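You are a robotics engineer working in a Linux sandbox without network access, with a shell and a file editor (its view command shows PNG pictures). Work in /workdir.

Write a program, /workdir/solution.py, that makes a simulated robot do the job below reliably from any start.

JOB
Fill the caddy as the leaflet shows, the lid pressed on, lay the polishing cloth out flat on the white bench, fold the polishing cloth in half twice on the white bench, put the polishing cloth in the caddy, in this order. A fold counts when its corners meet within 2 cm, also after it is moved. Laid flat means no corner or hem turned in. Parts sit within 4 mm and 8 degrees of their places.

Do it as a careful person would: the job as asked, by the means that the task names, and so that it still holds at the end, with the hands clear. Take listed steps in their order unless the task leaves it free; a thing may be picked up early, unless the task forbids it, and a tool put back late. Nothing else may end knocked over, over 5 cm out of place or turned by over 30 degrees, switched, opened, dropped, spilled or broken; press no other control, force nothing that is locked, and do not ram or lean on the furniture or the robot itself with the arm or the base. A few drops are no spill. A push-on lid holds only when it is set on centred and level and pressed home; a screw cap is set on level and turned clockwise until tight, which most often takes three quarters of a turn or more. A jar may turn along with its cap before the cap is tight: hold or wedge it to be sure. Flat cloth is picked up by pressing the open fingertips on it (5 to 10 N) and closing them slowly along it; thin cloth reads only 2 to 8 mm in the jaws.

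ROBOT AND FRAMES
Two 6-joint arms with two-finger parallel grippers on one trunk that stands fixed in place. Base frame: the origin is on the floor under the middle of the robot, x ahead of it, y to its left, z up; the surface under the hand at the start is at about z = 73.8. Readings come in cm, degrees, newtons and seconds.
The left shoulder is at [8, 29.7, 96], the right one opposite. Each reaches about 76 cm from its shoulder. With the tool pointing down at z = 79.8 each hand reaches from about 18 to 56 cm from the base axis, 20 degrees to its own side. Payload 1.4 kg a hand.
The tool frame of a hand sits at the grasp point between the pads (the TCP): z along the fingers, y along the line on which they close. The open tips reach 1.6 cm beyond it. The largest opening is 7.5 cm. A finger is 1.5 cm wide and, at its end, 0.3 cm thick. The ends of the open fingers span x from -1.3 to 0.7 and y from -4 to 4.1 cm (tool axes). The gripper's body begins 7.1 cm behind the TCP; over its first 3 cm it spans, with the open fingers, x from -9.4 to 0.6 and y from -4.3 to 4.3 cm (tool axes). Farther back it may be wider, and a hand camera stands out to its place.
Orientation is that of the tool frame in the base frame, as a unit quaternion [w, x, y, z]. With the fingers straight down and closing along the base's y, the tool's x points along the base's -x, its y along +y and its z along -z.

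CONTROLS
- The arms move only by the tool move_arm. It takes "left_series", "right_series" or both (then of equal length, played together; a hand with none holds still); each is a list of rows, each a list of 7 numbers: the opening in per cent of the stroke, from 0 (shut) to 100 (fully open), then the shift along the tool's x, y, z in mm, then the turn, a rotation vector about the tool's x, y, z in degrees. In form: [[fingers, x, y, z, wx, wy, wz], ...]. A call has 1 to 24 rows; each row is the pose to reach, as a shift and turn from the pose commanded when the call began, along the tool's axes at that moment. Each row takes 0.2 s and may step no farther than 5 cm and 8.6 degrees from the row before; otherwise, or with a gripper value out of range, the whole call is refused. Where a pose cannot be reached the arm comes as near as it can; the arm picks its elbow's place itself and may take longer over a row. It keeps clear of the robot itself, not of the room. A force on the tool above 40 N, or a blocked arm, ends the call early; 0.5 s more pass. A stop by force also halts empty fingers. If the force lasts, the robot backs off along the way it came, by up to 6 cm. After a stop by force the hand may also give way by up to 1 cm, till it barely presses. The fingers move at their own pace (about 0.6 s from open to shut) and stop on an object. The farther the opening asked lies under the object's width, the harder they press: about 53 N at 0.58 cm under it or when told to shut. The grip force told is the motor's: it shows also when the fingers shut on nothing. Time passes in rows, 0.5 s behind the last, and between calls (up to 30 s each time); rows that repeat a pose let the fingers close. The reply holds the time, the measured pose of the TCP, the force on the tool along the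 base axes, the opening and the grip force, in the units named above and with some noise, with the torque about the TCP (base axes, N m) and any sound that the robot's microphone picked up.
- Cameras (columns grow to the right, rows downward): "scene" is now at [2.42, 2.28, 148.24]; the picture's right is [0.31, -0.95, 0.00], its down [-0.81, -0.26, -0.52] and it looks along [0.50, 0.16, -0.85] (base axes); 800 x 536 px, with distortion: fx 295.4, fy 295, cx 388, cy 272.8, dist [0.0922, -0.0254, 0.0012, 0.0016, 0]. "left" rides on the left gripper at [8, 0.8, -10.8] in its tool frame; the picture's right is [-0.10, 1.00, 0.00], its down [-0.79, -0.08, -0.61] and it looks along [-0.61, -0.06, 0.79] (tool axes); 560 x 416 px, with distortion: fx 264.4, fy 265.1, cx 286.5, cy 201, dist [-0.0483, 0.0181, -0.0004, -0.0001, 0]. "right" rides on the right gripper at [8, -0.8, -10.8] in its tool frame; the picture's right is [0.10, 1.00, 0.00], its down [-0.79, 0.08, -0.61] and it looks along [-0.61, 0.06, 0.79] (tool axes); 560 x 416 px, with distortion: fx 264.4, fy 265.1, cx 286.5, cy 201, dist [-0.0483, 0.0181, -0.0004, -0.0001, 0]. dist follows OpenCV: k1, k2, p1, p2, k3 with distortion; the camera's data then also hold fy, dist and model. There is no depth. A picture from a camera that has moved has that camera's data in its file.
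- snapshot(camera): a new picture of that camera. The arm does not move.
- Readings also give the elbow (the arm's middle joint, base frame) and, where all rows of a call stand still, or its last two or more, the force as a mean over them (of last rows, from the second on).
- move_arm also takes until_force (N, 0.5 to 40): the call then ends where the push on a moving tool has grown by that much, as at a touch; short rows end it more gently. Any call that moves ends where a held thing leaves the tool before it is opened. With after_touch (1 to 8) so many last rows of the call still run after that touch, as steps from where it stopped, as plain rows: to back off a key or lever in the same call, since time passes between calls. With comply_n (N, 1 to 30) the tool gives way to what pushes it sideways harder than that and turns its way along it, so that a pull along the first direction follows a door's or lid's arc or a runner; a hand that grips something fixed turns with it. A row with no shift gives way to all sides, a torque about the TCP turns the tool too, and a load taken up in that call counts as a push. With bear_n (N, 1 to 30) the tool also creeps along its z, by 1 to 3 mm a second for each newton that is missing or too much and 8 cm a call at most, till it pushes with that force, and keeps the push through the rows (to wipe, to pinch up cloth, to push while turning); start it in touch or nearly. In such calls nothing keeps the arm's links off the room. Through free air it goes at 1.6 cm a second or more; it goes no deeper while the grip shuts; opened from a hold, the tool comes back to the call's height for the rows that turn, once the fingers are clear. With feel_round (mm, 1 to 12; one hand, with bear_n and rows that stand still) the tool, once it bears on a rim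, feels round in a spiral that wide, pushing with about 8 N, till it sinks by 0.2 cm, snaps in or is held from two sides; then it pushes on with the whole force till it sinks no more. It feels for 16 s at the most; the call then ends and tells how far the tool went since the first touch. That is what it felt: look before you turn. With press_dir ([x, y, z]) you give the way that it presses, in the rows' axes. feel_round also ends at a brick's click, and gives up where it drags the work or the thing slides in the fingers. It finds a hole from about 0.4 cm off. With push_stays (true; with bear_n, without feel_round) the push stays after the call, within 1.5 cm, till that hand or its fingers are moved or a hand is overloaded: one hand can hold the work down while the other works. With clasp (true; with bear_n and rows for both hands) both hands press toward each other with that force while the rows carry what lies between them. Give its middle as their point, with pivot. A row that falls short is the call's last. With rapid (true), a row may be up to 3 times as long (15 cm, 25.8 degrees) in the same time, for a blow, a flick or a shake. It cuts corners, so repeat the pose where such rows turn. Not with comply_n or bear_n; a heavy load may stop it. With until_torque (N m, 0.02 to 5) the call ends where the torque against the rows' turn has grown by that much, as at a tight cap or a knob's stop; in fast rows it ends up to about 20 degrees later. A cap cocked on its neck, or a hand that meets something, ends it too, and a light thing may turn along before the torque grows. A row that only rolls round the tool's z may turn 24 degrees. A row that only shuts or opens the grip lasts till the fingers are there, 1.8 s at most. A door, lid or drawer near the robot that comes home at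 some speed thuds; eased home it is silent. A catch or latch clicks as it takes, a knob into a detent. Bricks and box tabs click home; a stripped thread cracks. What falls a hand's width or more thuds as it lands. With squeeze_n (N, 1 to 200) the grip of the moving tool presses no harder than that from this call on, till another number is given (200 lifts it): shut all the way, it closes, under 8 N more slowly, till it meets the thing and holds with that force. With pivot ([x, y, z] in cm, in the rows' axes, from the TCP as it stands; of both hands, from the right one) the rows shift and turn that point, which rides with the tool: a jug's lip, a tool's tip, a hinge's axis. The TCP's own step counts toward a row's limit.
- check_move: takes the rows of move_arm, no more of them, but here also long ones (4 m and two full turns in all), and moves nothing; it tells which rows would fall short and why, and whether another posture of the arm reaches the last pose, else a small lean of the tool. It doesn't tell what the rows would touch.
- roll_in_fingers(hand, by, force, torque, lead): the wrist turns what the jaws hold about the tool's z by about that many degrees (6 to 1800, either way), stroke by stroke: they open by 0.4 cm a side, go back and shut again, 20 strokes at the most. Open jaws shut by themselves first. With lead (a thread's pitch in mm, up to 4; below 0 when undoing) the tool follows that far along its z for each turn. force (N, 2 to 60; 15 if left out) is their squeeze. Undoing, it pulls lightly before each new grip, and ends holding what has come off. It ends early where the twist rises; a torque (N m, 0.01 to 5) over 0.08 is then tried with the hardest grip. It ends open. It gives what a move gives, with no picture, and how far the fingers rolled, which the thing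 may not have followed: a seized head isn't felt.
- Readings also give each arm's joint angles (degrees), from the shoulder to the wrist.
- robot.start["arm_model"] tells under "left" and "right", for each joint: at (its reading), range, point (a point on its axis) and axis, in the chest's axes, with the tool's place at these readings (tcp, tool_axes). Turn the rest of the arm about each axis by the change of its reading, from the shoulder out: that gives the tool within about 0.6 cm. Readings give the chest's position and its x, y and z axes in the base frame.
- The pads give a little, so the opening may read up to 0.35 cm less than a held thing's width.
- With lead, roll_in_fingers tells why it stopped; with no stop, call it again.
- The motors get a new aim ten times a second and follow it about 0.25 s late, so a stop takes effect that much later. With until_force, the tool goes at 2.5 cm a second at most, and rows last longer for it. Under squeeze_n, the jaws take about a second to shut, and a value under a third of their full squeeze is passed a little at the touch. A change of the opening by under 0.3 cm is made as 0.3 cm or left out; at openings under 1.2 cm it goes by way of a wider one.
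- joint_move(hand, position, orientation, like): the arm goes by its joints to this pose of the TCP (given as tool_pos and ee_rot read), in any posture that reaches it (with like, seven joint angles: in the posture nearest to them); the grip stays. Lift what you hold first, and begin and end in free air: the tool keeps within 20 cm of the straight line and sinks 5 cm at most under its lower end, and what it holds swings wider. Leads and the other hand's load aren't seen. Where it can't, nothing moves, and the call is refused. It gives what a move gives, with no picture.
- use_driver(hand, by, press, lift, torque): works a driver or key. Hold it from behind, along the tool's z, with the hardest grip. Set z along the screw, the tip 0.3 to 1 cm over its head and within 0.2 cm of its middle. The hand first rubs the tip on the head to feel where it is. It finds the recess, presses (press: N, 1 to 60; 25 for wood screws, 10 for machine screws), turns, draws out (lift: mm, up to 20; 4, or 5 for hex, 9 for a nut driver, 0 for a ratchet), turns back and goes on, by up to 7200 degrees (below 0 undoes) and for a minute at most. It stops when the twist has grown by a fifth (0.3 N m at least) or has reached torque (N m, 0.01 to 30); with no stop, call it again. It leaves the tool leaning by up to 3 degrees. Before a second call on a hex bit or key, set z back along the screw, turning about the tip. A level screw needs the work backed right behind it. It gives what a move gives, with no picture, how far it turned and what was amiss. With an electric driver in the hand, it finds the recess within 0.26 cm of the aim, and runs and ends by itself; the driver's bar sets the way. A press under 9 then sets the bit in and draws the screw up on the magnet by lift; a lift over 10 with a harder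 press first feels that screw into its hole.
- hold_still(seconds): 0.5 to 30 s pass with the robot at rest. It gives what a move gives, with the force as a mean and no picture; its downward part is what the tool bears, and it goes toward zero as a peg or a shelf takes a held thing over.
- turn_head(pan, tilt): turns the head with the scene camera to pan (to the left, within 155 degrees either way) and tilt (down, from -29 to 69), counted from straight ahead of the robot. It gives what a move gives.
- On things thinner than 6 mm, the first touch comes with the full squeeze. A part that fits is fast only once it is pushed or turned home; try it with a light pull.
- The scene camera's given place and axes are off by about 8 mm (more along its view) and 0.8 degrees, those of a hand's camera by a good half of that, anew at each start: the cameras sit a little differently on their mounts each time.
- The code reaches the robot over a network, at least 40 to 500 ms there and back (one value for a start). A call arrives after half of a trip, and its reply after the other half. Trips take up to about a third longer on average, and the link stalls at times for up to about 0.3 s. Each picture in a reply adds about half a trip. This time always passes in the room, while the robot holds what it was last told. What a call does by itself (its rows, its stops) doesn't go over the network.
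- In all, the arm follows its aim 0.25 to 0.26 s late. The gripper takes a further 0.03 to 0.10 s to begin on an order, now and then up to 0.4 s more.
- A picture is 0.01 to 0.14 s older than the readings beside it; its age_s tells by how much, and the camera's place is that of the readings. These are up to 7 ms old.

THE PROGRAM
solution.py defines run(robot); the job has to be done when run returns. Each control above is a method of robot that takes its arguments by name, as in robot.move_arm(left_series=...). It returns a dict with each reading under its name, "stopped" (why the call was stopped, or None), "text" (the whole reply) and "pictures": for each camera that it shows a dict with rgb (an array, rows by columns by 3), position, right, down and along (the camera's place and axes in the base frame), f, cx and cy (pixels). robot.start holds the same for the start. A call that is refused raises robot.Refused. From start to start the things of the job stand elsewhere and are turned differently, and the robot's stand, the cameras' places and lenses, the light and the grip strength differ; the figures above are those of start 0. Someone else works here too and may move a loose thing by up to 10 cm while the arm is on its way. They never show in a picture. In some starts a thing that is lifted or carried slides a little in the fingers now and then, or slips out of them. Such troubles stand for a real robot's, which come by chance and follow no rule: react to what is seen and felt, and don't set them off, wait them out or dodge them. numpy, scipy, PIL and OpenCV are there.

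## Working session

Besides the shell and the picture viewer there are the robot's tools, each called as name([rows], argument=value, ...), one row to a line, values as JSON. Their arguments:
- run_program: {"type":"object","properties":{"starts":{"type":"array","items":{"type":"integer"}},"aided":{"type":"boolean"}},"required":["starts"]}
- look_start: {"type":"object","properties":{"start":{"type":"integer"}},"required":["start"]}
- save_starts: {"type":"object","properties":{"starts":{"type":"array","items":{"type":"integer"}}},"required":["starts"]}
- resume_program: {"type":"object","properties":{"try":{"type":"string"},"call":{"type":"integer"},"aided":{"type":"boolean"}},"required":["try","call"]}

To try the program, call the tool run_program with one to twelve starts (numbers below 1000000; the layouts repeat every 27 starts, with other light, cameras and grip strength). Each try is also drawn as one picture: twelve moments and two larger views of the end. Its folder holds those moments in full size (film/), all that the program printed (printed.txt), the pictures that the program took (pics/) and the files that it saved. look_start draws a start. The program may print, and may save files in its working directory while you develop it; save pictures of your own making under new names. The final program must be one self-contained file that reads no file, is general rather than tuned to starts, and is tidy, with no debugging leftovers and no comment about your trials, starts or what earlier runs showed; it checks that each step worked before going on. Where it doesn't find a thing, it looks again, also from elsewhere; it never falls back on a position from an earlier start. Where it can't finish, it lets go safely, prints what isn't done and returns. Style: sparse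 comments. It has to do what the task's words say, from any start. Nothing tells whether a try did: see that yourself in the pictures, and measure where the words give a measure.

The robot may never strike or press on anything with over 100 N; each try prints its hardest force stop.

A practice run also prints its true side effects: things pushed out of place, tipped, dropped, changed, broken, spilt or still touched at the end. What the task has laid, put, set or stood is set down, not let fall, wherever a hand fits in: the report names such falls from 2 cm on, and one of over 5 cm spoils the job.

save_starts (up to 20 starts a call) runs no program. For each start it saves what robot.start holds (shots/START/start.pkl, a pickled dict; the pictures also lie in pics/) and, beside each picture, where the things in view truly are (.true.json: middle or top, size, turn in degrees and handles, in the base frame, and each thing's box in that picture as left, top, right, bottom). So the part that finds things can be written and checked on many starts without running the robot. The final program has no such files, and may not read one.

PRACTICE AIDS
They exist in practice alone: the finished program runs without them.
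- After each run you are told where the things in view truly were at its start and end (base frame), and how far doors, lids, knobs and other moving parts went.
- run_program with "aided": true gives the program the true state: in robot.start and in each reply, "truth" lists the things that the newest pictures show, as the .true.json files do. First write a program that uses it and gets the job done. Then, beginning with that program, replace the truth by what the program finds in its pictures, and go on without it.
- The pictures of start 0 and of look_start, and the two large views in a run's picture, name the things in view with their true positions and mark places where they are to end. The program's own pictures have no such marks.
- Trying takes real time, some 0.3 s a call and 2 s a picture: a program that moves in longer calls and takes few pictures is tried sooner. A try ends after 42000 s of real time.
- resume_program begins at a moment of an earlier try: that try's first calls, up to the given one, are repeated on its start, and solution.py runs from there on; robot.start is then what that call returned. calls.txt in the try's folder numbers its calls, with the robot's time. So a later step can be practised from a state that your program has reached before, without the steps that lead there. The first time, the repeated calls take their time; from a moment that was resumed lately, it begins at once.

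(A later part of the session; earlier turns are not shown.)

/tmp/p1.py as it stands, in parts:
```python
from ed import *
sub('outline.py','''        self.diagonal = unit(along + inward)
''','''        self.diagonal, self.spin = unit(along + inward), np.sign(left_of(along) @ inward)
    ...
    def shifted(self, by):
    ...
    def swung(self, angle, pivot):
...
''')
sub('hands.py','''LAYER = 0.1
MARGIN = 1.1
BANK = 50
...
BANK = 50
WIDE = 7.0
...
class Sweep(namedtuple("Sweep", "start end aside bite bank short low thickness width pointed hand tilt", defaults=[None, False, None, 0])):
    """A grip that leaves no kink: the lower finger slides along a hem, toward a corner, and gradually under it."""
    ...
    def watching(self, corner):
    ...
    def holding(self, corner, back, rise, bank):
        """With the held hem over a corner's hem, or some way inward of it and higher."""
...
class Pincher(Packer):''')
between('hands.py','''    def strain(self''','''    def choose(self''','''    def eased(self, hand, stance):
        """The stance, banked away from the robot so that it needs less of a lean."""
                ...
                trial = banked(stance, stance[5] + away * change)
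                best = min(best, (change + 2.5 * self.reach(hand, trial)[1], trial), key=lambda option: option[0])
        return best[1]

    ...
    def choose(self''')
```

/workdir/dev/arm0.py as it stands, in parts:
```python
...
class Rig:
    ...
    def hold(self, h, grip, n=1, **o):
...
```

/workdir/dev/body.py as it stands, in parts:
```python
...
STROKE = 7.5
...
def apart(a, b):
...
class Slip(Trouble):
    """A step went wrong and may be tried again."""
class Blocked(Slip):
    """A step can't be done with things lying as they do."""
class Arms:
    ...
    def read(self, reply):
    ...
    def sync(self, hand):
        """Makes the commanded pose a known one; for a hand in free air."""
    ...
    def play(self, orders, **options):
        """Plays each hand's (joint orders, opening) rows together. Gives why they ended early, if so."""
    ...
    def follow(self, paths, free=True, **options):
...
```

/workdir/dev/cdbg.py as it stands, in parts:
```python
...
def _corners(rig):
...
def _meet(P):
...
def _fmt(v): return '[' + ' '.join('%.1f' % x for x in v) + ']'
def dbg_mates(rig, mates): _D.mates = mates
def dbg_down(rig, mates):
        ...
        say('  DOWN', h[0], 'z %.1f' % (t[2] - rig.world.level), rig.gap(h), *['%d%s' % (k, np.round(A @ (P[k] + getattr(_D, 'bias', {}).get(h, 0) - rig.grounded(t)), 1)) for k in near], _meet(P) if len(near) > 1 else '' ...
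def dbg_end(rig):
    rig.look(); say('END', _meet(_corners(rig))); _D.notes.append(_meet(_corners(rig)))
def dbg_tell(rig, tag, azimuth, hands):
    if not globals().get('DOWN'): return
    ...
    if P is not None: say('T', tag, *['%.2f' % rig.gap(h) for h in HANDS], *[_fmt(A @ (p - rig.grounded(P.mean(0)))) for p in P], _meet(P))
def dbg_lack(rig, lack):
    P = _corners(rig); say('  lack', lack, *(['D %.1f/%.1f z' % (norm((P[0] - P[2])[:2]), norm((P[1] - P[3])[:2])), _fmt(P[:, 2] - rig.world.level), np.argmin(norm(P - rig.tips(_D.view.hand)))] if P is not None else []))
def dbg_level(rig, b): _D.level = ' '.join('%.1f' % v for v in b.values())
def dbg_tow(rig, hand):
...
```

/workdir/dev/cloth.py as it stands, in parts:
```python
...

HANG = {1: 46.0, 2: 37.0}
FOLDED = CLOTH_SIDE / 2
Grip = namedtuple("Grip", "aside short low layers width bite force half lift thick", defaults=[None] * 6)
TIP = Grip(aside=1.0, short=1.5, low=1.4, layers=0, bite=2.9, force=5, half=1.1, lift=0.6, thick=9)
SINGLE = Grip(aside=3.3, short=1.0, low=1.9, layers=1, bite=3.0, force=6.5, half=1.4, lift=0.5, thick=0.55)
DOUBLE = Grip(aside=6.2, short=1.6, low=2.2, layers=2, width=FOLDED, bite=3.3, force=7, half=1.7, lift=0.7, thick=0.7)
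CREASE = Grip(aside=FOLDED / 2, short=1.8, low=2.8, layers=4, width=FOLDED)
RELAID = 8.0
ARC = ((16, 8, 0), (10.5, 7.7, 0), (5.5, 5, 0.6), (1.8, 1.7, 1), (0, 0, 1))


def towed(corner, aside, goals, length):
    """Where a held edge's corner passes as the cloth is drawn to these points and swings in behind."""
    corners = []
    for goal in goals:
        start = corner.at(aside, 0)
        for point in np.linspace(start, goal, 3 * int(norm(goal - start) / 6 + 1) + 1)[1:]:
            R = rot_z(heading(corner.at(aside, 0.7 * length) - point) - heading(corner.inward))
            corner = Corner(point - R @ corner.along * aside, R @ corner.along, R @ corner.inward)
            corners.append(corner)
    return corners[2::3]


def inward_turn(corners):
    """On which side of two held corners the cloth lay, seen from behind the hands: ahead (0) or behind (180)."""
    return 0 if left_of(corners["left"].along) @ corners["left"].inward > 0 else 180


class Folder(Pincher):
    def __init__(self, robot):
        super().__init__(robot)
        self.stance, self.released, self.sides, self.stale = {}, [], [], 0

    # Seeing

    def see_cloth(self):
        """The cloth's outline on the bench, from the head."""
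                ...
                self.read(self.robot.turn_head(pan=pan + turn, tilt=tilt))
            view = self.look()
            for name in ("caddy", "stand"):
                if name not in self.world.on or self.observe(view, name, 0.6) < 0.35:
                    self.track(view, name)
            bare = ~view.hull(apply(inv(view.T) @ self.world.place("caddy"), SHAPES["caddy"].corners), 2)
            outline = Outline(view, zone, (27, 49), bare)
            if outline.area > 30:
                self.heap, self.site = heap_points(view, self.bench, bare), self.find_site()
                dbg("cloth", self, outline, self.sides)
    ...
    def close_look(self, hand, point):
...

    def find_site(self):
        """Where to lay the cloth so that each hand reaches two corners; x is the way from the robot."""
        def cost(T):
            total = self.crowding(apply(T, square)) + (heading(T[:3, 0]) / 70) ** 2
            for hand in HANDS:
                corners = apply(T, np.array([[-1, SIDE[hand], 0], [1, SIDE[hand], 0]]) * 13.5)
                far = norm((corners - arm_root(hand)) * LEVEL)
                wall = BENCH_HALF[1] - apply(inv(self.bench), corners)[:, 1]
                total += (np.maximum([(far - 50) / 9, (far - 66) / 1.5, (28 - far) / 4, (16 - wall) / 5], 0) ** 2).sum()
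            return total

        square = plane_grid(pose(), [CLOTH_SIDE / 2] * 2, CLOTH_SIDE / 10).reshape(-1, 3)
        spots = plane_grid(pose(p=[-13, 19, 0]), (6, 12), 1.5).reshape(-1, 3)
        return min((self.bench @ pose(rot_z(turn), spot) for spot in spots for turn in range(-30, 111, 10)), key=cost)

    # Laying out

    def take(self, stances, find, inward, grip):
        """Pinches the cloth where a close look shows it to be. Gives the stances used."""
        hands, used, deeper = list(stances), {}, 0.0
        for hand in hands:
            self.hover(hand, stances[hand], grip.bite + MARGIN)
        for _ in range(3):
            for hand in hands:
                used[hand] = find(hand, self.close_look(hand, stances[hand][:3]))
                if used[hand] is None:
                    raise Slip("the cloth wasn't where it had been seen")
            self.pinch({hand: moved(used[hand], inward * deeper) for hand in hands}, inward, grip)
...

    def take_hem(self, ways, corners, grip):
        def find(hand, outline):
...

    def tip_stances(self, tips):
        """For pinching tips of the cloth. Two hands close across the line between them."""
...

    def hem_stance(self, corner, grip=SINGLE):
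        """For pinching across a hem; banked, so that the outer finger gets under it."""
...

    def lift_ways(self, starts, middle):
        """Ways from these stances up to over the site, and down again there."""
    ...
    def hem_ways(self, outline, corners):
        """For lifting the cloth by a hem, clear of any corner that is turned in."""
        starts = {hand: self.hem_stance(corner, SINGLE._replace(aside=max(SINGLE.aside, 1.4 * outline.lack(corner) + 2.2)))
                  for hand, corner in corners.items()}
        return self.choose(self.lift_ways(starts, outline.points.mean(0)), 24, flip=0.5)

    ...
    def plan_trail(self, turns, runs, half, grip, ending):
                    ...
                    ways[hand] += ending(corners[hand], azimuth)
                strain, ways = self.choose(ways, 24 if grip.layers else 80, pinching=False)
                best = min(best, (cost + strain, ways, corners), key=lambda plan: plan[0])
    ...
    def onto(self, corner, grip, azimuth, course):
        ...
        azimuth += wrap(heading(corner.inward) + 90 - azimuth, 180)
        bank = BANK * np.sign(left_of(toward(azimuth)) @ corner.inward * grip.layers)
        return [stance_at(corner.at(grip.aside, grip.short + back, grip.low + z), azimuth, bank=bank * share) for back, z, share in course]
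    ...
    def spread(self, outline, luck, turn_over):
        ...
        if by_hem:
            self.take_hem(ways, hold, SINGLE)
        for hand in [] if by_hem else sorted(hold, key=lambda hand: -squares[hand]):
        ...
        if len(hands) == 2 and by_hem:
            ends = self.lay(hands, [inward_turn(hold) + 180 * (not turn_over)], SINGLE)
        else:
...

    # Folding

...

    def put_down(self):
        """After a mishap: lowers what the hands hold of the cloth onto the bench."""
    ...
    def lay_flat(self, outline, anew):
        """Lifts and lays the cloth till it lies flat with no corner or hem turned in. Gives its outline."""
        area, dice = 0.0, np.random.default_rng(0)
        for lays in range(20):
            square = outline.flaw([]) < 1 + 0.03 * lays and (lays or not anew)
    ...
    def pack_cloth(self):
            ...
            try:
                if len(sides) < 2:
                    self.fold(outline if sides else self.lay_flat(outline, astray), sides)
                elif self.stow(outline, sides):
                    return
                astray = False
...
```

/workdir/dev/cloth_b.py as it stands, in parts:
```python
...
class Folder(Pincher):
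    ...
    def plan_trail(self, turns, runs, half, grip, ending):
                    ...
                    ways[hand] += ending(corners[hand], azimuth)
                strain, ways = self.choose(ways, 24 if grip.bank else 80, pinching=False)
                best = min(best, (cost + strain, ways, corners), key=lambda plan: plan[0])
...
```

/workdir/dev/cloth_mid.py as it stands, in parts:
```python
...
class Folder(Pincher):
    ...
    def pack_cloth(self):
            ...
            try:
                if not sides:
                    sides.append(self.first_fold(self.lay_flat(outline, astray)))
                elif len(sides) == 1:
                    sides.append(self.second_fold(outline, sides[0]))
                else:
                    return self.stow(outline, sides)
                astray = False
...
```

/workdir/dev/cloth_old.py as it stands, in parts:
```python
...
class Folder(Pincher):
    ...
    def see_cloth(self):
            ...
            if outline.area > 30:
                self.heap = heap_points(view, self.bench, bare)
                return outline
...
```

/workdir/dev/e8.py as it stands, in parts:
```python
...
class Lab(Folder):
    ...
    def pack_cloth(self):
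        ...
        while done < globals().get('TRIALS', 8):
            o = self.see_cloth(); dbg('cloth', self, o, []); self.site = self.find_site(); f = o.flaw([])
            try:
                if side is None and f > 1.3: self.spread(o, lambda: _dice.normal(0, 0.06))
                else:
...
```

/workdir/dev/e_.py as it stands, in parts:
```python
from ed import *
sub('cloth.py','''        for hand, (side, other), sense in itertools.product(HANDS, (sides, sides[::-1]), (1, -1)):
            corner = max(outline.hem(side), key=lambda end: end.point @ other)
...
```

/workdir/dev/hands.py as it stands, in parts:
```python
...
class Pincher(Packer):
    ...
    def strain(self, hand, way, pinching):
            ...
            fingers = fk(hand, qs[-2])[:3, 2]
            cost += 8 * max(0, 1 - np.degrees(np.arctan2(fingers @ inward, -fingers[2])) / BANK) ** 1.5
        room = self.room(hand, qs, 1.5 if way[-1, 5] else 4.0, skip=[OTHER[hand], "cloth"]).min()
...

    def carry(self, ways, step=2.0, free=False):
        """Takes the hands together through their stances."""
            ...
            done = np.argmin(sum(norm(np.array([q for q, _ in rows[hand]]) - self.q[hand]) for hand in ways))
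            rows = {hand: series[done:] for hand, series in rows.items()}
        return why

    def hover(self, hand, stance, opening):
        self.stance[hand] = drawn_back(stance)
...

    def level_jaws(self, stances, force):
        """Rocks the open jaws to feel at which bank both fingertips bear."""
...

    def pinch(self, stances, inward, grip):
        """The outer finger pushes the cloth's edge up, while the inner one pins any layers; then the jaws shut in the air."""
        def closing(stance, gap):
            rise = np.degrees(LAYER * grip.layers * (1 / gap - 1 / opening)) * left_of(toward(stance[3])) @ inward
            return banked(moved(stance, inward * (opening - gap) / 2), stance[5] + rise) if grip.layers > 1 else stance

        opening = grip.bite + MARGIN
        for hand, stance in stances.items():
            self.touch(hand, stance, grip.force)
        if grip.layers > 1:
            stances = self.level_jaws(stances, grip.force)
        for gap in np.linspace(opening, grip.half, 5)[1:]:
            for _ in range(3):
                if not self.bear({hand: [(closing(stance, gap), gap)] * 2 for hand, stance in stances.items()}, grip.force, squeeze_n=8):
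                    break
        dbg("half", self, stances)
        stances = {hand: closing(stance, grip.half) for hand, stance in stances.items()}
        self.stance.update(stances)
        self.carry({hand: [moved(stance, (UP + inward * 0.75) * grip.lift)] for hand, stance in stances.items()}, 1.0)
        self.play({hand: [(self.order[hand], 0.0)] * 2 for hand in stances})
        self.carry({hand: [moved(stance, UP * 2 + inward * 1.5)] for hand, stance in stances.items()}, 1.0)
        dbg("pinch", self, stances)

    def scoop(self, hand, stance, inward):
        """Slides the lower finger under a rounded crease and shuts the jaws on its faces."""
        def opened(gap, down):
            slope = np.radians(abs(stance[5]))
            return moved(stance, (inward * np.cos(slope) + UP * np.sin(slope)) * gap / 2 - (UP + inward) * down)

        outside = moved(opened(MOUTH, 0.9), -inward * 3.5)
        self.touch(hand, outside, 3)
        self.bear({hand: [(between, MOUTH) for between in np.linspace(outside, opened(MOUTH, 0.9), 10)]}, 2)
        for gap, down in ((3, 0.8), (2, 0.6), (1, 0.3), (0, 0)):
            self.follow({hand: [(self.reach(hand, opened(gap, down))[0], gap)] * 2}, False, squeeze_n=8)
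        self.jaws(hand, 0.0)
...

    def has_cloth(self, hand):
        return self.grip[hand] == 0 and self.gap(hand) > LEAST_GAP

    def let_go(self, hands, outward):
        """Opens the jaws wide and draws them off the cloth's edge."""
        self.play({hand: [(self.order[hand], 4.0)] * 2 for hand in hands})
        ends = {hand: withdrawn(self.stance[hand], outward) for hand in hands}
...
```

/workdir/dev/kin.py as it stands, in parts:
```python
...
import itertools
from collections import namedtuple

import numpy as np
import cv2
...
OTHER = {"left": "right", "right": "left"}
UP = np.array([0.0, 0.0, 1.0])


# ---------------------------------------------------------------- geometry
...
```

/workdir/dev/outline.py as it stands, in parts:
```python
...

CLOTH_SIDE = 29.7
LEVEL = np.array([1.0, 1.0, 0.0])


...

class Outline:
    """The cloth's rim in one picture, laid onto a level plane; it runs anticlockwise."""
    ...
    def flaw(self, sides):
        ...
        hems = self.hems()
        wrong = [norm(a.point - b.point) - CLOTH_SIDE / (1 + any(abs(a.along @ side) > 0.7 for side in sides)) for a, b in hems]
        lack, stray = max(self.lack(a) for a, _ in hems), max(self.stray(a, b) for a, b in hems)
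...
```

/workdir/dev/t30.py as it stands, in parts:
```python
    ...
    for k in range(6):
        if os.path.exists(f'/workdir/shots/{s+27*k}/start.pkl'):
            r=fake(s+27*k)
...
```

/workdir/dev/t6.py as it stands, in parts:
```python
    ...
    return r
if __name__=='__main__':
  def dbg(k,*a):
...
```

```bash
cd /workdir/dev && cat >> /tmp/p1.py <<'E'
sub('hands.py','    def choose(self    def choose(self','    def choose(self')
between('hands.py','''    def choose(self''','''    def carry(self''','''    def choose(self, ways, leeway, pinching=True, flip=0.0, passing=()):
        """Turns each hand within the leeway, and tilts it, so that its way can be gone. Gives (cost, ways)."""
        found = {}
        for hand, way in ways.items():
            way, found[hand] = np.array(way), []
            if norm((way[:, :3] - arm_root(hand)) * LEVEL).max() > FARTHEST:
                return np.inf, None
            roll = way[0, 3] - heading(way[0, :3] - arm_root(hand))
            trials = [(2 * (off / leeway) ** 2 + ((tilt - way[0, 4]) / 45) ** 2 + flip * turn / 180 + (BANK - bank) / 9, off, turn, tilt, bank)
                      for off in np.linspace(-leeway, leeway, 9 if leeway > 30 else 5) for turn in (0, 180)[:1 + pinching]
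                      for tilt in PINCH_TILTS for bank in (BANK, 40, 30, 15)[:4 if way[-1, 5] else 1]]
            for cost, off, turn, tilt, bank in sorted(trials):
                azimuths = way[:, 3] + (wrap(roll + off + turn) - roll if pinching else off)
                banks = np.r_[way[0, 5], np.clip(way[1:, 5], -bank, bank)] * (-1 if turn else 1)
                trial = np.c_[way[:, :3], azimuths, [tilt] * len(way), banks]
                strain, balls = self.strain(hand, trial, pinching)
                strain += max([clash(apart(balls[0], other)) for other in passing if balls], default=0)
                if strain < np.inf:
                    found[hand].append((cost + strain, {hand: trial}, balls))
                if len(found[hand]) >= (4 if passing else 16 * len(ways)):
                    break
            if not found[hand]:
                return np.inf, None
        if len(ways) == 1:
            return min(found[hand], key=first)[:2]
        best = (np.inf, None)
        for a, b in sorted(itertools.product(*found.values()), key=lambda pair: pair[0][0] + pair[1][0]):
            if a[0] + b[0] < best[0]:
                best = min(best, (a[0] + b[0] + clash(min(map(apart, a[2], b[2]))), {**a[1], **b[1]}), key=first)
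        return best

''')
sub('hands.py','key=lambda option: option[0])\n        return best[1]','key=first)\n        return best[1]')
sub('kin.py','''UP = np.array([0.0, 0.0, 1.0])
''','''UP = np.array([0.0, 0.0, 1.0])
first = itemgetter(0)
''')
sub('kin.py','from collections import namedtuple\n','from collections import namedtuple\nfrom operator import itemgetter\n')
sub('hands.py','''            rows = {hand: series[done:] for hand, series in rows.items()}
''','''            rows = {hand: series[done:] for hand, series in rows.items()}
        for hand in ways if why else []:
            self.stance[hand] = np.r_[self.tips(hand), self.stance[hand][3:]]
''')
between('hands.py','''    def level_jaws''','''    def has_cloth''','''    def pinch(self, stances, inward, grip):
        """The outer finger pushes the cloth's edge up against the inner one; then the jaws shut in the air."""
        def closing(stance, gap):
            return moved(stance, inward * (opening - gap) / 2)

        opening = grip.bite + MARGIN
        for hand, stance in stances.items():
            self.touch(hand, stance, grip.force)
        for gap in np.linspace(opening, grip.half, 5)[1:]:
            for _ in range(3):
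                if not self.bear({hand: [(closing(stance, gap), gap)] * 2 for hand, stance in stances.items()}, grip.force, squeeze_n=8):
                    break
        dbg("half", self, stances)
        stances = {hand: closing(stance, grip.half) for hand, stance in stances.items()}
        self.stance.update(stances)
        self.carry({hand: [moved(stance, (UP + inward * 0.75) * grip.lift)] for hand, stance in stances.items()}, 1.0)
        self.play({hand: [(self.order[hand], 0.0)] * 2 for hand in stances})
        self.carry({hand: [moved(stance, UP * 2 + inward * 1.5)] for hand, stance in stances.items()}, 1.0)
        dbg("pinch", self, stances)

    def sweep(self, grip, corner, bank):
        hand, start = grip.hand, grip.course(corner, bank)[0]
        self.grip[hand] = WIDE
        self.touch(hand, start, 2)
        corner = corner.shifted(UP * (self.tips(hand)[2] - start[2]))
        if not self.carry({hand: grip.course(corner, bank)[1:]}, 0.5):
            dbg("tell", self, "under", hand, corner)
            self.follow({hand: [(self.reach(hand, grip.closing(corner, gap))[0], gap) for gap in np.linspace(WIDE, 1, 13)]}, False)
            self.stance[hand] = grip.closing(corner, 0)
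            self.follow({hand: [(self.reach(hand, self.stance[hand])[0], 0.0)] * 3}, False, squeeze_n=8)
            self.jaws(hand, 0.0)
        dbg("sweep", self, hand, bank, self.gap(hand))

''')
sub('hands.py','''    def let_go(self, hands, outward):
        """Opens the jaws wide and draws them off the cloth's edge."""
        self.play({hand: [(self.order[hand], 4.0)] * 2 for hand in hands})''','''    def let_go(self, hands, outward, opening=4.0):
        """Opens the jaws and draws them off the cloth's edge."""
        self.play({hand: [(self.order[hand], opening)] * 2 for hand in hands})''')
sub('outline.py','CLOTH_SIDE = 29.7\n','CLOTH_SIDE = 29.7\nFOLDED = 14.4\n')
sub('outline.py','CLOTH_SIDE / (1 + any(abs(a.along @ side) > 0.7 for side in sides))','(FOLDED if any(abs(a.along @ side) > 0.7 for side in sides) else CLOTH_SIDE)')
sub('outline.py','''class Outline:''','''def square_hems(T, side):
    return hems_of(apply(T, np.array([[-1, -1, 0], [1, -1, 0], [1, 1, 0], [-1, 1, 0]]) * side / 2))


def facing(hems):
    """Each corner with the one that it meets when the cloth is folded over from its hem."""
    return [list(zip(ends, mates[::-1])) for ends, mates in zip(hems, hems[2:] + hems[:2])]


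class Outline:''')
between('cloth.py','HANG = ','def inward_turn','''HANG = {1: 46.0, 2: 37.0}
Pinch = namedtuple("Pinch", "aside short low bank bite force half lift thick")
TIP = Pinch(aside=1.0, short=1.5, low=1.4, bank=0, bite=2.9, force=5, half=1.1, lift=0.6, thick=9)
HEM = Pinch(aside=3.3, short=1.0, low=1.9, bank=BANK, bite=3.0, force=6.5, half=1.4, lift=0.5, thick=0.55)
SINGLE = Sweep(start=11.8, end=2.8, aside=2.8, bite=1.7, bank=32, short=2.3, low=2.1, thickness=0.1)
DOUBLE = Sweep(start=11.5, end=3.2, aside=3.2, bite=2.0, bank=42, short=2.5, low=2.3, thickness=0.245, width=FOLDED)
STACK = Sweep(start=11.5, end=2.5, aside=0.0, bite=2.5, bank=45, short=4.7, low=3.0, thickness=0.395, width=FOLDED, pointed=True)
ARC = ((16, 8), (10.5, 7.7), (5.5, 5), (1.8, 1.7), (0, 0))
SWING = ((90, 1.1), (75, 1.1), (60, 1.1), (45, 1.1), (30, 1.1), (15, 0.6), (0, 0))
RAISE = ((-0.5, 0, 45), (1, 6, 25), (5, 15, 0), (5, 26, 0))
TRAIL = ((18, 26, 0), (18.7, 16, 0), (11.5, 12, 10), (4, 5.5, 30), (0, 0, 45))


def first_fold(grip, corner, mate, tow):
    """Up and back, which tows the far hem into reach, and then over onto that hem."""
    lift = [grip.holding(corner, *step) for step in ((0, 1, grip.bank), (-0.3, 6, 30), (10.4 - tow, 14, 15))]
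    return lift + [grip.holding(mate, back, rise, 3) for back, rise in ARC]


def second_fold(grip, corner, mate):
    """The loose corners go low round the middle of the loose hems, so that the first crease is never bent on edge."""
    far = grip.aside > FOLDED / 2
    pivot, way_round = mate.at(FOLDED * far, FOLDED), mate.spin * (-1 if far else 1)
    lifted = grip.holding(corner, 0.3, 0.6, grip.bank)
    swing = [grip.holding(mate.swung(way_round * angle, pivot), 0.3 * rise, rise, 40) for angle, rise in SWING]
    return [lifted, moved((lifted + swing[0]) / 2, UP * 2.5)] + swing


def stowing(grip, corner, place):
    """The folded cloth is hung up by its four corners and trailed into the tray."""
    return [grip.holding(corner, *step) for step in RAISE] + [grip.holding(place, *step) for step in TRAIL]


''')
sub('cloth.py','''            view = self.look()
            for name in ("caddy", "stand"):
                if name not in self.world.on or self.observe(view, name, 0.6) < 0.35:
                    self.track(view, name)
''','''            view = self.overview()
''')
sub('cloth.py','''    def see_cloth(self):''','''    def overview(self):
        view = self.look()
        for name in ("caddy", "stand"):
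            if name not in self.world.on or self.observe(view, name, 0.6) < 0.35:
                self.track(view, name)
        return view

    def see_cloth(self):''')
sub('cloth.py','self.heap, self.site = heap_points(view, self.bench, bare), self.find_site()','self.heap = heap_points(view, self.bench, bare)')
between('cloth.py','    def find_site','    # Laying out','''    def find_site(self):
        """Where to lay the cloth so that it can be folded, even if it comes to lie a little off; x is the way from the robot."""
        def rough(T):
            total = self.crowding(apply(T, square)) + (heading(T[:3, 0]) / 70) ** 2
            for hand in HANDS:
                corners = apply(T, np.array([[-1, SIDE[hand], 0], [1, SIDE[hand], 0]]) * 13.5)
                far = norm((corners - arm_root(hand)) * LEVEL)
                wall = BENCH_HALF[1] - apply(inv(self.bench), corners)[:, 1]
                total += (np.maximum([(far - 50) / 9, (far - 66) / 1.5, (28 - far) / 4, (16 - wall) / 5], 0) ** 2).sum()
            return total

        def misses(T):
            return sum(min(self.grip_on(SINGLE._replace(hand=hand), corner)[0], 12) for hand, corner in zip(HANDS, square_hems(T, CLOTH_SIDE)[3]))

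        square = plane_grid(pose(), [CLOTH_SIDE / 2] * 2, CLOTH_SIDE / 10).reshape(-1, 3)
        spots = plane_grid(pose(p=[-11, 19, 0]), (8, 12), 2).reshape(-1, 3)
        sites = [self.bench @ pose(rot_z(turn), spot) for spot in spots for turn in range(-30, 111, 10)]
        best = (np.inf,)
        for cost, site in sorted(zip(map(rough, sites), sites), key=first)[:200]:
            for share, shift, turn in ((1, 0, 0), (0.2, -2, -6), (0.2, -2, 6), (0.2, 3, 0)):
                cost += share * misses(site @ pose(rot_z(turn), [shift, -turn / 3, 0])) if cost < best[0] else 0
            cost += min(self.plan_first(square_hems(site, CLOTH_SIDE))[0] / 2, 25) if cost + 1 < best[0] else 1
            best = min(best, (cost, site), key=first)
        dbg("site", self, *best)
        return best[1]

''')
between('cloth.py','    def take_hem','    def tip_stances','''    def take_hem(self, ways, corners):
        def find(hand, outline):
            found = outline.corner(corners[hand])
            dbg("corner", self, outline, corners[hand], found)
            return found and gone_along(ways[hand][0], corners[hand], found)

        self.take({hand: way[0] for hand, way in ways.items()}, find, corners["left"].inward, HEM)

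''')
between('cloth.py','    def hem_stance','    def lift_ways','')
sub('cloth.py','''        starts = {hand: self.hem_stance(corner, SINGLE._replace(aside=max(SINGLE.aside, 1.4 * outline.lack(corner) + 2.2)))
                  for hand, corner in corners.items()}
''','''        starts = {}
        for hand, corner in corners.items():
            point = corner.at(max(HEM.aside, 1.4 * outline.lack(corner) + 2.2), (HEM.bite - MARGIN) / 2)
            starts[hand] = stance_at(self.grounded(point), heading(corner.along), bank=4 * corner.spin)
''')
sub('cloth.py','24 if grip.layers else 80','24 if grip.bank else 80')
sub('cloth.py','bank = BANK * np.sign(left_of(toward(azimuth)) @ corner.inward * grip.layers)','bank = grip.bank * np.sign(left_of(toward(azimuth)) @ corner.inward)')
sub('cloth.py','self.take_hem(ways, hold, SINGLE)','self.take_hem(ways, hold)')
sub('cloth.py','(not turn_over)], SINGLE)','(not turn_over)], HEM)')
between('cloth.py','    # Folding','    def put_down','''    # Planning the folds

    def grip_on(self, grip, corner, onward=lambda grip: []):
        """Tilts the hand so that it can sweep a hem and go on. Gives (cost, grip, the arm's balls on the way)."""
        best = (np.inf, None, None)
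        for cost, tilt in ((0, 0), (0.3, 12), (3, -12)) if grip.width else ((0, 12), (1.5, 24), (1.5, 0)):
            if cost < best[0]:
                grip = grip._replace(tilt=tilt)
                course = grip.course(corner)
                strain, balls = self.strain(grip.hand, course + onward(grip), len(course))
                best = min(best, (cost + strain, grip, balls), key=first)
        return best

    def plan_pin(self, hand, point, corner, balls):
        """How a hand holds the cloth down while the other sweeps a hem. Gives (cost, stance)."""
        cost, ways = self.choose({hand: [stance_at(point + UP * 0.2, heading(-corner.inward), 24)]}, 80, flip=2, passing=balls[:6])
        return cost, ways and ways[hand][0]

    def plan_first(self, hems):
        """Gives (cost, each hand's grip with its corner and that one's mate, how far to tow)."""
        best = (np.inf,)
        for pairs, tow in itertools.product(facing(hems), (16, 12, 8, 3)):
            holds = [(hand, corner, mate.shifted(mate.inward * (tow - 1))) for hand, (corner, mate) in zip(HANDS, pairs)]
            strip = np.array([holds[0][2].at(0, FOLDED), holds[1][2].at(0, FOLDED), holds[1][2].point, holds[0][2].point])
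            cost, plan, passed = self.crowding(np.linspace(strip, np.roll(strip, 1, 0), 8).reshape(-1, 3)), [], []
            holds.sort(key=lambda hold: hold[1].along @ unit(hold[1].point - arm_root(hold[0])))
            for (hand, corner, mate), less in zip(holds, (0, 3)):
                if cost < best[0]:
                    strain, grip, balls = self.grip_on(SINGLE._replace(hand=hand, start=SINGLE.start - less), corner,
                                                       lambda grip: first_fold(grip, corner, mate, tow))
                    cost += strain
                    plan.append((grip, corner, mate))
                    passed.append(balls)
            if cost < best[0]:
                cost += clash(min(map(apart, passed[0][5:6] * 5 + passed[0][5:], passed[1])))
            if cost < best[0]:
                best = min(best, (cost + min(self.plan_second(hems_of(strip), corner.inward)[0], 30), plan, tow), key=first)
        return best

    def plan_second(self, hems, side):
        """Gives (cost, grip, corner, its mate, the other hand's stance)."""
        best = (np.inf,)
        for (corner, mate), hand in itertools.product(sum(facing(hems), []), HANDS):
            if abs(corner.along @ side) > 0.7:
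                grip = DOUBLE._replace(hand=hand, aside=FOLDED - 4.5 if corner.along @ side > 0 else DOUBLE.aside)
                cost, grip, balls = self.grip_on(grip, corner, lambda grip: second_fold(grip, corner, mate))
                if cost < best[0]:
                    extra, pin = self.plan_pin(OTHER[hand], corner.at(FOLDED / 2, 17), corner, balls)
                    best = min(best, (cost + extra, grip, corner, mate, pin), key=first)
        return best

    def tray_corners(self, spin):
        caddy = self.world.place("caddy")
        middle = pose(caddy[:3, :3], self.grounded(apply(caddy, TRAY_MIDDLE)))
        return [corner for corner in sum(square_hems(middle, FOLDED), ()) if corner.spin == spin]

    def plan_stow(self, loose):
        """Gives (cost, grip, corner, which of the tray's corners it goes to, the other hand's stance)."""
        best = (np.inf,)
        for corner, hand in itertools.product((loose, loose.turned()), HANDS):
            cost, grip, balls = self.grip_on(STACK._replace(hand=hand), corner)
            if cost < best[0]:
                extra, pin = self.plan_pin(OTHER[hand], corner.at(FOLDED / 2, 12), corner, balls)
                for index, place in enumerate(self.tray_corners(corner.spin) if cost + extra < best[0] else []):
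                    strain = self.strain(hand, stowing(grip, corner, place), 0)[0]
                    best = min(best, (cost + extra + strain, grip, corner, index, pin), key=first)
        return best

    def plan_shove(self, loose):
        """How to push and turn the folded cloth so that it can be stowed. Gives (cost, hand, way, turn)."""
        start, trials = self.grounded(loose.at(FOLDED / 2, FOLDED / 2)), []
        root = min(map(arm_root, HANDS), key=lambda root: norm(root - self.world.place("caddy")[:3, 3]))
        rim = np.array([toward(angle) for angle in range(0, 360, 20)]) * 0.65 * FOLDED
        for spot, hand, extra in itertools.product(plane_grid(pose(p=start), (12, 12), 4).reshape(-1, 3), HANDS, (0, 25, -25, 50, -50)):
            turn = wrap(heading(spot - root) + extra - heading(loose.diagonal))
            ahead = heading((start + spot) / 2 - arm_root(hand))
            way = np.linspace(stance_at(start, ahead - turn / 2), stance_at(spot, ahead + turn / 2), 5)
            if not any(self.reach(hand, stance)[1] for stance in way[[0, -1]]):
                cost = self.crowding(spot + rim) + norm(spot - start) / 15 + abs(turn) / 90 + abs(extra) / 50
                trials.append((cost + max(0, norm((spot - root) * LEVEL) - 54) / 3, hand, way, turn))
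        best = (np.inf,)
        for count, (cost, hand, way, turn) in enumerate(sorted(trials, key=first)[:80]):
            if cost + count / 5 < best[0] and self.strain(hand, way, 1)[0] < 3:
                stows = [self.plan_stow(loose.swung(turn + error, start).shifted(way[-1, :3] - start))[0] for error in (-8, 8)]
                best = min(best, (cost + min(stows) + min(np.ptp(np.minimum(stows, 99)), 6) / 2, hand, way, turn), key=first)
        return best

    # Folding and stowing

    def find_corner(self, grip, corner):
        outline = self.close_look(grip.hand, corner.point)
        found = outline.corner(corner, grip.width)
        dbg("corner", self, outline, corner, found)
        return found

    def take_layers(self, grip, corner):
        """Sweeps a hem till all its layers are in the jaws. Gives the corner as it was seen."""
        hand = grip.hand
        for bank in (15, 20, 12, 25):
            found = self.find_corner(grip, corner)
            if not found or norm(found.point - corner.point) > 4:
                raise Slip("the cloth wasn't where it had been seen")
            corner = found
            self.sweep(grip, corner, bank)
            if self.has_cloth(hand) and self.gap(hand) > grip.thickness:
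                return corner
            self.carry({hand: [moved(self.stance[hand], UP)]})
            self.let_go([hand], -corner.inward)
            self.sync(hand)
            self.carry({hand: [drawn_back(grip.watching(corner))]})
        raise Blocked("the cloth's hem wasn't gripped")

    def take_pinned(self, grip, corner, pin):
        other = OTHER[grip.hand]
        self.hover(grip.hand, grip.watching(corner), WIDE)
        self.hover(other, pin, WIDE)
        self.touch(other, pin, 4)
        try:
            return self.take_layers(grip, corner)
        finally:
            self.carry({other: [moved(pin, UP * 6 + corner.inward * 3)]})

    def lead(self, ways, step=1.2):
        self.carry({hand: [self.eased(hand, stance) for stance in way] for hand, way in ways.items()}, step, free=True)
        if not all(map(self.has_cloth, ways)):
            raise Slip("the cloth has slipped")

    def close_fold(self, hands, mate):
        self.lead({hand: [self.stance[hand]] for hand in hands})
        dbg("tell", self, "down", hands[0], mate)
        self.let_go(hands, -mate.inward, 6.5 - max(0, self.stance[hands[0]][5] * mate.spin) / 20)
        dbg("tell", self, "off", hands[0], mate)
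        self.sides.append(-mate.inward)

    def fold_once(self, outline):
        cost, *plan = self.plan_first(outline.hems())
        dbg("fold", self, cost, plan)
        if np.isinf(cost):
            raise Blocked("the cloth lies badly for folding")
        holds, tow = plan
        for grip, corner, _ in holds:
            self.hover(grip.hand, grip.watching(corner), WIDE)
        holds = [(grip, self.take_layers(grip, corner), mate) for grip, corner, mate in holds]
        span = self.span()
        for stage in (slice(1), slice(1, 5), slice(5, 6), slice(6, 7), slice(7, 8)):
            if stage.stop > 5:
                holds = [(grip, corner, self.find_corner(grip, mate) or mate) for grip, corner, mate in holds]
            ways = {hold[0].hand: np.array(first_fold(*hold, tow)[stage]) for hold in holds}
            between = ways["left"][:, :3] - ways["right"][:, :3]
            for hand, way in ways.items():
                way[:, :3] += SIDE[hand] * (unit(between) * span - between) / 2
            self.lead(ways)
            for hand in HANDS:
                self.sync(hand)
        self.close_fold(list(ways), holds[0][2])

    def fold_again(self, outline):
        cost, *plan = self.plan_second(outline.hems(), self.sides[0])
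        dbg("fold", self, cost, plan)
        if np.isinf(cost):
            raise Blocked("the cloth lies badly for folding")
        grip, corner, mate, pin = plan
        self.make_way({grip.hand: [grip.watching(mate)]})
        self.hover(grip.hand, grip.watching(mate), WIDE)
        mate = self.find_corner(grip, mate)
        if not mate:
            raise Slip("the cloth wasn't where it had been seen")
        way = second_fold(grip, self.take_pinned(grip, corner, pin), mate)
        self.lead({grip.hand: way[:1]})
        self.sync(grip.hand)
        dbg("tell", self, "lift", grip.hand, corner)
        self.make_way({grip.hand: way})
        self.lead({grip.hand: way[1:]}, 1.0)
        self.close_fold([grip.hand], mate)

    def shove(self, hand, way, turn):
        self.make_way({hand: way})
        self.hover(hand, way[0], STROKE)
        self.touch(hand, way[0], 4)
        self.bear({hand: [(stance, STROKE) for stance in np.linspace(way[0], way[-1], 36)]}, 4)
        self.stance[hand] = way[-1]
        self.carry({hand: [drawn_back(way[-1])]})
        self.sides[:] = [rot_z(turn) @ side for side in self.sides]

    def stow(self, outline):
        """Lays the folded cloth in the tray, or turns it for that. Gives whether it is in."""
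        loose = max(outline.hem(self.sides[0]), key=lambda corner: corner.point @ self.sides[1])
        self.sides[:] = -loose.inward, -loose.along
        cost, *plan = self.plan_stow(loose)
        dbg("fold", self, cost, plan)
        if cost > 5:
            better, *shove = self.plan_shove(loose)
            dbg("lay", self, better, shove and {shove[0]: shove[1]})
            if better + 1 < cost:
                self.shove(*shove)
                return False
        if np.isinf(cost):
            raise Blocked("the folded cloth can't be brought to the caddy")
        grip, corner, index, pin = plan
        corner = self.take_pinned(grip, corner, pin)
        for stage in (slice(1), slice(1, len(RAISE))):
            way = stowing(grip, corner, self.tray_corners(corner.spin)[index])
            self.lead({grip.hand: way[stage]})
            self.sync(grip.hand)
            dbg("tell", self, "lift", grip.hand, corner)
            self.make_way({grip.hand: way})
        self.overview()
        place = self.tray_corners(corner.spin)[index]
        ways = {grip.hand: stowing(grip, corner, place)[len(RAISE):]}
        self.settle(ways)
        self.lead(ways, 1.0)
        dbg("tell", self, "down", grip.hand, place)
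        self.let_go([grip.hand], -place.diagonal)
        dbg("tell", self, "off", grip.hand, place)
        return True

''')
sub('cloth.py','''        area, dice = 0.0, np.random.default_rng(0)
''','''        self.site = self.find_site()
        area, dice = 0.0, np.random.default_rng(0)
''')
sub('cloth.py','''                if len(sides) < 2:
                    self.fold(outline if sides else self.lay_flat(outline, astray), sides)
                elif self.stow(outline, sides):
                    return''','''                if not sides:
                    self.fold_once(self.lay_flat(outline, astray))
                elif len(sides) == 1:
                    self.fold_again(outline)
                elif self.stow(outline):
                    return''')
between('cdbg.py','def dbg_mates','def dbg_end','')
between('cdbg.py','def dbg_tell','def dbg_lack','''def dbg_tell(rig, tag, hand, c):
    if not globals().get('DOWN'): return
    v = rig.look(hand); cv2.imwrite('m%03d.jpg' % _D.calls, v.rgb[40:380, 95:475, ::-1]); P = _corners(rig); A = np.array([c.along, c.inward, UP]); o = rig.grounded(c.point)
    if P is not None: say('T', hand[0], tag, '%.2f' % rig.gap(hand), 'tip', _fmt(A @ (rig.tips(hand) - o)), 'b %d l' % rig.stance[hand][5], rig.reach(hand, rig.stance[hand])[1], *['%d' % k + _fmt(A @ (p - o)) for k, p in enumerate(P) if norm((p - c.point) * LEVEL) < (17 if rig.sides else 9)], _meet(P) if tag == 'off' else '')
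def dbg_site(rig, cost, T): say('SITE', float(cost), T[:2, 3].round(), round(heading(T[:3, 0])))
def _plan(p):
    if not p: return ''
    if isinstance(p[0], list): return ' '.join('%s t%d' % (g.hand[0], g.tilt) for g, c, m in p[0]) + ' tow %d' % p[1]
    return '%s t%d a%.0f at %s in %d pin t%d' % (p[0].hand[0], p[0].tilt, p[0].aside, p[1].point[:2].astype(int), heading(p[1].inward), p[3][4])
def dbg_fold(rig, cost, p): say('FOLD', float(cost), _plan(p) if cost < 1e9 else '')
''')
between('cdbg.py','def dbg_level',None,'')
E
cp cdbg.py cdbg_old.py; PYTHONPATH=. python /tmp/p1.py && grep -n "first\b" kin.py view.py shapes.py body.py world.py find.py rig.py parts.py outline.py | head; cat > t31.py <<'E'
from t6 import *
import lib
exec(open('cdbg.py').read())
def lay(s):
    for k in range(6):
        if os.path.exists(f'/workdir/shots/{s+27*k}/start.pkl'):
            r=fake(s+27*k)
            if 'caddy' in r.world.on: break
    r.__class__=Folder;r.heap=r.heap[:0]
    for n in PARTS: r.world.put(n,r.seat(n),on='caddy')
    return r
def chain_plan(r,S):
    c,*p=r.plan_first(square_hems(S,CLOTH_SIDE));out=' F1 %.1f '%c
    if c>1e9: return out
    out+=_plan(p);M={g.hand:m for g,_,m in p[0]};side=-M['left'].inward
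    c,*p=r.plan_second(hems_of(np.array([M['left'].at(0,FOLDED),M['right'].at(0,FOLDED),M['right'].point,M['left'].point])),side);out+=' |F2 %.1f '%c
    if c>1e9: return out
    out+=_plan(p);m=p[2];loose=Corner(m.at(FOLDED,0),-m.along,m.inward) if m.along@side>0 else m
    c,*p=r.plan_stow(loose)
    if c>5:
        b,*sh=r.plan_shove(loose);out+=' |%.1f shove %.1f'%(c,b)
        if b+1<c:
            out+=' %s %d %s'%(sh[0][0],sh[2],(sh[1][-1]-sh[1][0])[:2].astype(int));loose=loose.swung(sh[2],sh[1][0,:3]).shifted((sh[1][-1]-sh[1][0])[:3]);c,*p=r.plan_stow(loose)
    return out+' |stow %.1f '%c+(_plan(p) if c<1e9 else '')
if __name__=='__main__':
  for s in map(int,sys.argv[1:]):
    r=lay(s);t=time.time();lib.dbg=lambda k,*a:k=='site' and globals().update(SC=a[1]);S=r.site=r.find_site()
    print(s,'%.1f'%SC,S[:2,3].astype(int),round(heading(S[:3,0])),'%.0fs'%(time.time()-t),chain_plan(r,S),'%.0fs'%(time.time()-t),flush=True)
E
export OMP_NUM_THREADS=1; timeout 500 python t31.py 8 3 0 2 > o1.txt 2>&1 & timeout 500 python t31.py 1 7 18 26 > o2.txt 2>&1; wait; cat o1.txt o2.txt
```

```text
kin.py:15:first = itemgetter(0)
body.py:133:        for first in range(1, max(map(len, rows.values())), 24):
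body.py:137:                part = rows[hand][first:first + 24]
rig.py:185:        """The first way to the goal that has room to spare, else the one with most room."""
parts.py:222:                    first = self.transfer(name, takes, self.holds(name, relay, tilts, False))
parts.py:223:                    if first[0] - 2 > best[0]:
parts.py:224:                        score = first[0] - 2 + max(self.transfer(name, self.holds(name, relay, TILTS, True), leaves)[0], -40)
parts.py:225:                        best = max(best, (score, *first[1:], relay), key=lambda option: option[0])
outline.py:104:    def stretch(self, index, first, last):
outline.py:105:        return self.points[(index + np.arange(round(first / self.STEP), round(last / self.STEP) + 1)) % len(self.points)]
8 17.4 [46 13] -8 48s  F1 20.7 l t12 r t24 tow 3 |F2 2.7 l t12 a10 at [47 28] in -98 pin t35 |inf shove inf |stow inf  48s
3 16.7 [47 14] -6 53s  F1 18.3 l t12 r t24 tow 8 |F2 2.2 l t12 a10 at [42 29] in -96 pin t35 |inf shove 4.6 l -34 [-8 -4] |stow 2.7 r t12 a0 at [39 -7] in 139 pin t46 61s
0 27.4 [44 26] -1 9s  F1 20.4 l t12 r t24 tow 12 |F2 1.1 l t0 a10 at [34 41] in -91 pin t46 |inf shove 6.5 l -56 [-4 -8] |stow 1.2 r t12 a0 at [35  1] in 122 pin t46 14s
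2 22.0 [ 45 -15] -2 40s  F1 19.9 r t12 l t24 tow 8 |F2 2.7 r t12 a10 at [ 38 -30] in 88 pin t35 |inf shove 3.5 r 165 [0 0] |stow 1.7 r t0 a0 at [ 37 -12] in 73 pin t46 44s
1 18.0 [47 19] -5 31s  F1 17.5 l t12 r t24 tow 12 |F2 1.2 l t12 a10 at [38 35] in -95 pin t35 |inf shove 3.4 l -87 [ 0 -8] |stow 1.9 r t0 a0 at [35 -2] in 87 pin t46 35s
7 17.7 [44 18] -2 28s  F1 18.4 l t12 r t24 tow 8 |F2 1.6 l t12 a10 at [38 33] in -91 pin t35 |inf shove 2.2 l -86 [-4 -4] |stow 0.8 r t0 a0 at [34  0] in 91 pin t46 31s
18 32.7 [ 55 -17] 14 34s  F1 20.6 r t12 l t24 tow 16 |F2 1.2 r t12 a10 at [ 45 -35] in 104 pin t35 |inf shove 7.2 r 139 [ 0 -4] |stow 5.4 r t0 a0 at [ 37 -19] in 63 pin t46 49s
26 65.8 [ 40 -31] 36 23s  F1 inf  23s
```

```bash
cd /workdir/dev && cat > /tmp/p2.py <<'E'
from ed import *
sub('kin.py','first = itemgetter(0)','by_score = itemgetter(0)')
for f in ('hands.py','cloth.py'): sub(f,'key=first','key=by_score',0)
import re
for f in ('parts.py','cloth.py','hands.py','find.py','world.py','rig.py'):
    s=open(f).read();open(f,'w').write(re.sub(r'key=lambda (\w+): \1\[0\]\)','key=by_score)',s))
sub('hands.py','cost += 8 * max(0, 1 - np.degrees(np.arctan2(fingers @ inward, -fingers[2])) / BANK) ** 1.5','cost += (max(0, abs(way[-1][5]) - np.degrees(np.arctan2(fingers @ inward, -fingers[2]))) / 12) ** 1.5')
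sub('cloth.py','''            way = np.linspace(stance_at(start, ahead - turn / 2), stance_at(spot, ahead + turn / 2), 5)
            if not any(self.reach(hand, stance)[1] for stance in way[[0, -1]]):
                cost = self.crowding(spot + rim) + norm(spot - start) / 15 + abs(turn) / 90 + abs(extra) / 50
                trials.append((cost + max(0, norm((spot - root) * LEVEL) - 54) / 3, hand, way, turn))
''','''            for tilt in (0, 15, 30):
                way = np.linspace(stance_at(start, ahead - turn / 2, tilt), stance_at(spot, ahead + turn / 2, tilt), 5)
                if not any(self.reach(hand, stance)[1] for stance in way[[0, -1]]):
                    cost = self.crowding(spot + rim) + norm(spot - start) / 15 + abs(turn) / 90 + (abs(extra) + tilt) / 50
                    trials.append((cost + max(0, norm((spot - root) * LEVEL) - 54) / 3, hand, way, turn))
                    break
''')
E
PYTHONPATH=. python /tmp/p2.py; export OMP_NUM_THREADS=1; timeout 560 python t31.py 0 1 2 3 4 5 6 7 8 9 10 11 12 13 > o1.txt 2>&1 & timeout 560 python t31.py 14 15 16 17 18 19 20 21 22 23 24 25 26 > o2.txt 2>&1; wait; cat o1.txt o2.txt | sed 's/ at \[[^]]*\]//g; s/pin t/p/g'
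```

```text
0 14.0 [44 26] -1 4s  F1 3.9 l t12 r t24 tow 12 |F2 0.3 l t0 a10 in -91 p46 |inf shove 6.0 l -56 [-4 -8] |stow 0.7 r t12 a0 in 122 p46 8s
1 12.7 [47 19] -15 14s  F1 4.7 l t12 r t12 tow 12 |F2 0.4 l t12 a10 in -105 p35 |inf shove 2.7 l -75 [ 0 -8] |stow 1.3 r t0 a0 in 89 p46 18s
2 23.0 [ 48 -15] 28 30s  F1 10.9 r t12 l t12 tow 16 |F2 0.6 r t12 a10 in 117 p24 |inf shove 2.9 r 133 [4 0] |stow 1.2 r t0 a0 in 71 p46 33s
3 26.2 [46  8] -6 39s  F1 inf  39s
4 26.3 [46  7] -5 37s  F1 inf  37s
5 26.4 [47  7] -7 35s  F1 inf  36s
6 25.7 [45  0] -2 37s  F1 inf  37s
7 9.5 [45 25] -2 11s  F1 4.0 l t12 r t12 tow 12 |F2 0.4 l t0 a10 in -91 p35 |inf shove 2.0 l -85 [ 0 -8] |stow 0.3 r t0 a0 in 92 p46 14s
8 26.3 [46  9] -8 37s  F1 inf  37s
9 26.8 [48  0] -9 39s  F1 inf  39s
10 25.8 [45  0] -5 36s  F1 inf  36s
11 26.2 [46  1] -2 40s  F1 inf  40s
12 13.1 [50 19] -13 12s  F1 3.5 l t12 r t12 tow 16 |F2 0.4 l t12 a10 in -103 p35 |inf shove 1.6 l -74 [ 0 -4] |stow 0.3 r t0 a0 in 92 p46 15s
13 14.9 [44 26] 0 15s  F1 4.4 l t12 r t12 tow 12 |F2 0.3 l t0 a10 in -90 p46 |inf shove 2.4 l -57 [-4 -8] |stow 0.7 r t12 a0 in 122 p46 18s
14 26.3 [46  8] -4 39s  F1 inf  39s
15 26.1 [45  7] 1 35s  F1 inf  35s
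16 15.9 [45 24] -6 13s  F1 4.3 l t12 r t12 tow 12 |F2 0.1 l t0 a10 in -96 p35 |inf shove 4.5 l -78 [ 0 -4] |stow 5.7 r t12 a0 in 5 p-12 19s
17 38.3 [57 10] -6 7s  F1 inf  7s
18 19.7 [ 55 -17] 14 20s  F1 4.9 r t12 l t24 tow 16 |F2 0.4 r t12 a10 in 104 p35 |inf shove 6.4 r 139 [ 0 -4] |stow 4.6 r t0 a0 in 63 p46 32s
19 26.1 [46  2] -6 35s  F1 inf  35s
20 26.5 [46  9] 1 40s  F1 inf  40s
21 21.4 [49 15] -27 33s  F1 6.3 l t12 r t12 tow 16 |F2 0.6 l t12 a10 in -117 p24 |inf shove 2.2 l -59 [ 0 -4] |stow 1.2 r t0 a0 in 93 p46 38s
22 25.8 [44  2] 2 39s  F1 inf  39s
23 32.2 [44  8] 6 29s  F1 inf  29s
24 13.5 [49 21] -8 26s  F1 4.7 l t12 r t12 tow 8 |F2 0.7 l t12 a10 in -98 p46 |inf shove 1.9 l -78 [-8 -4] |stow 0.3 r t0 a0 in 93 p46 28s
25 24.0 [46 27] 4 7s  F1 3.8 l t12 r t24 tow 12 |F2 0.6 l t0 a10 in -86 p46 |inf shove 2.3 l -87 [-4 -8] |stow 0.4 r t0 a0 in 96 p46 10s
26 65.8 [ 40 -31] 36 24s  F1 inf  24s
```

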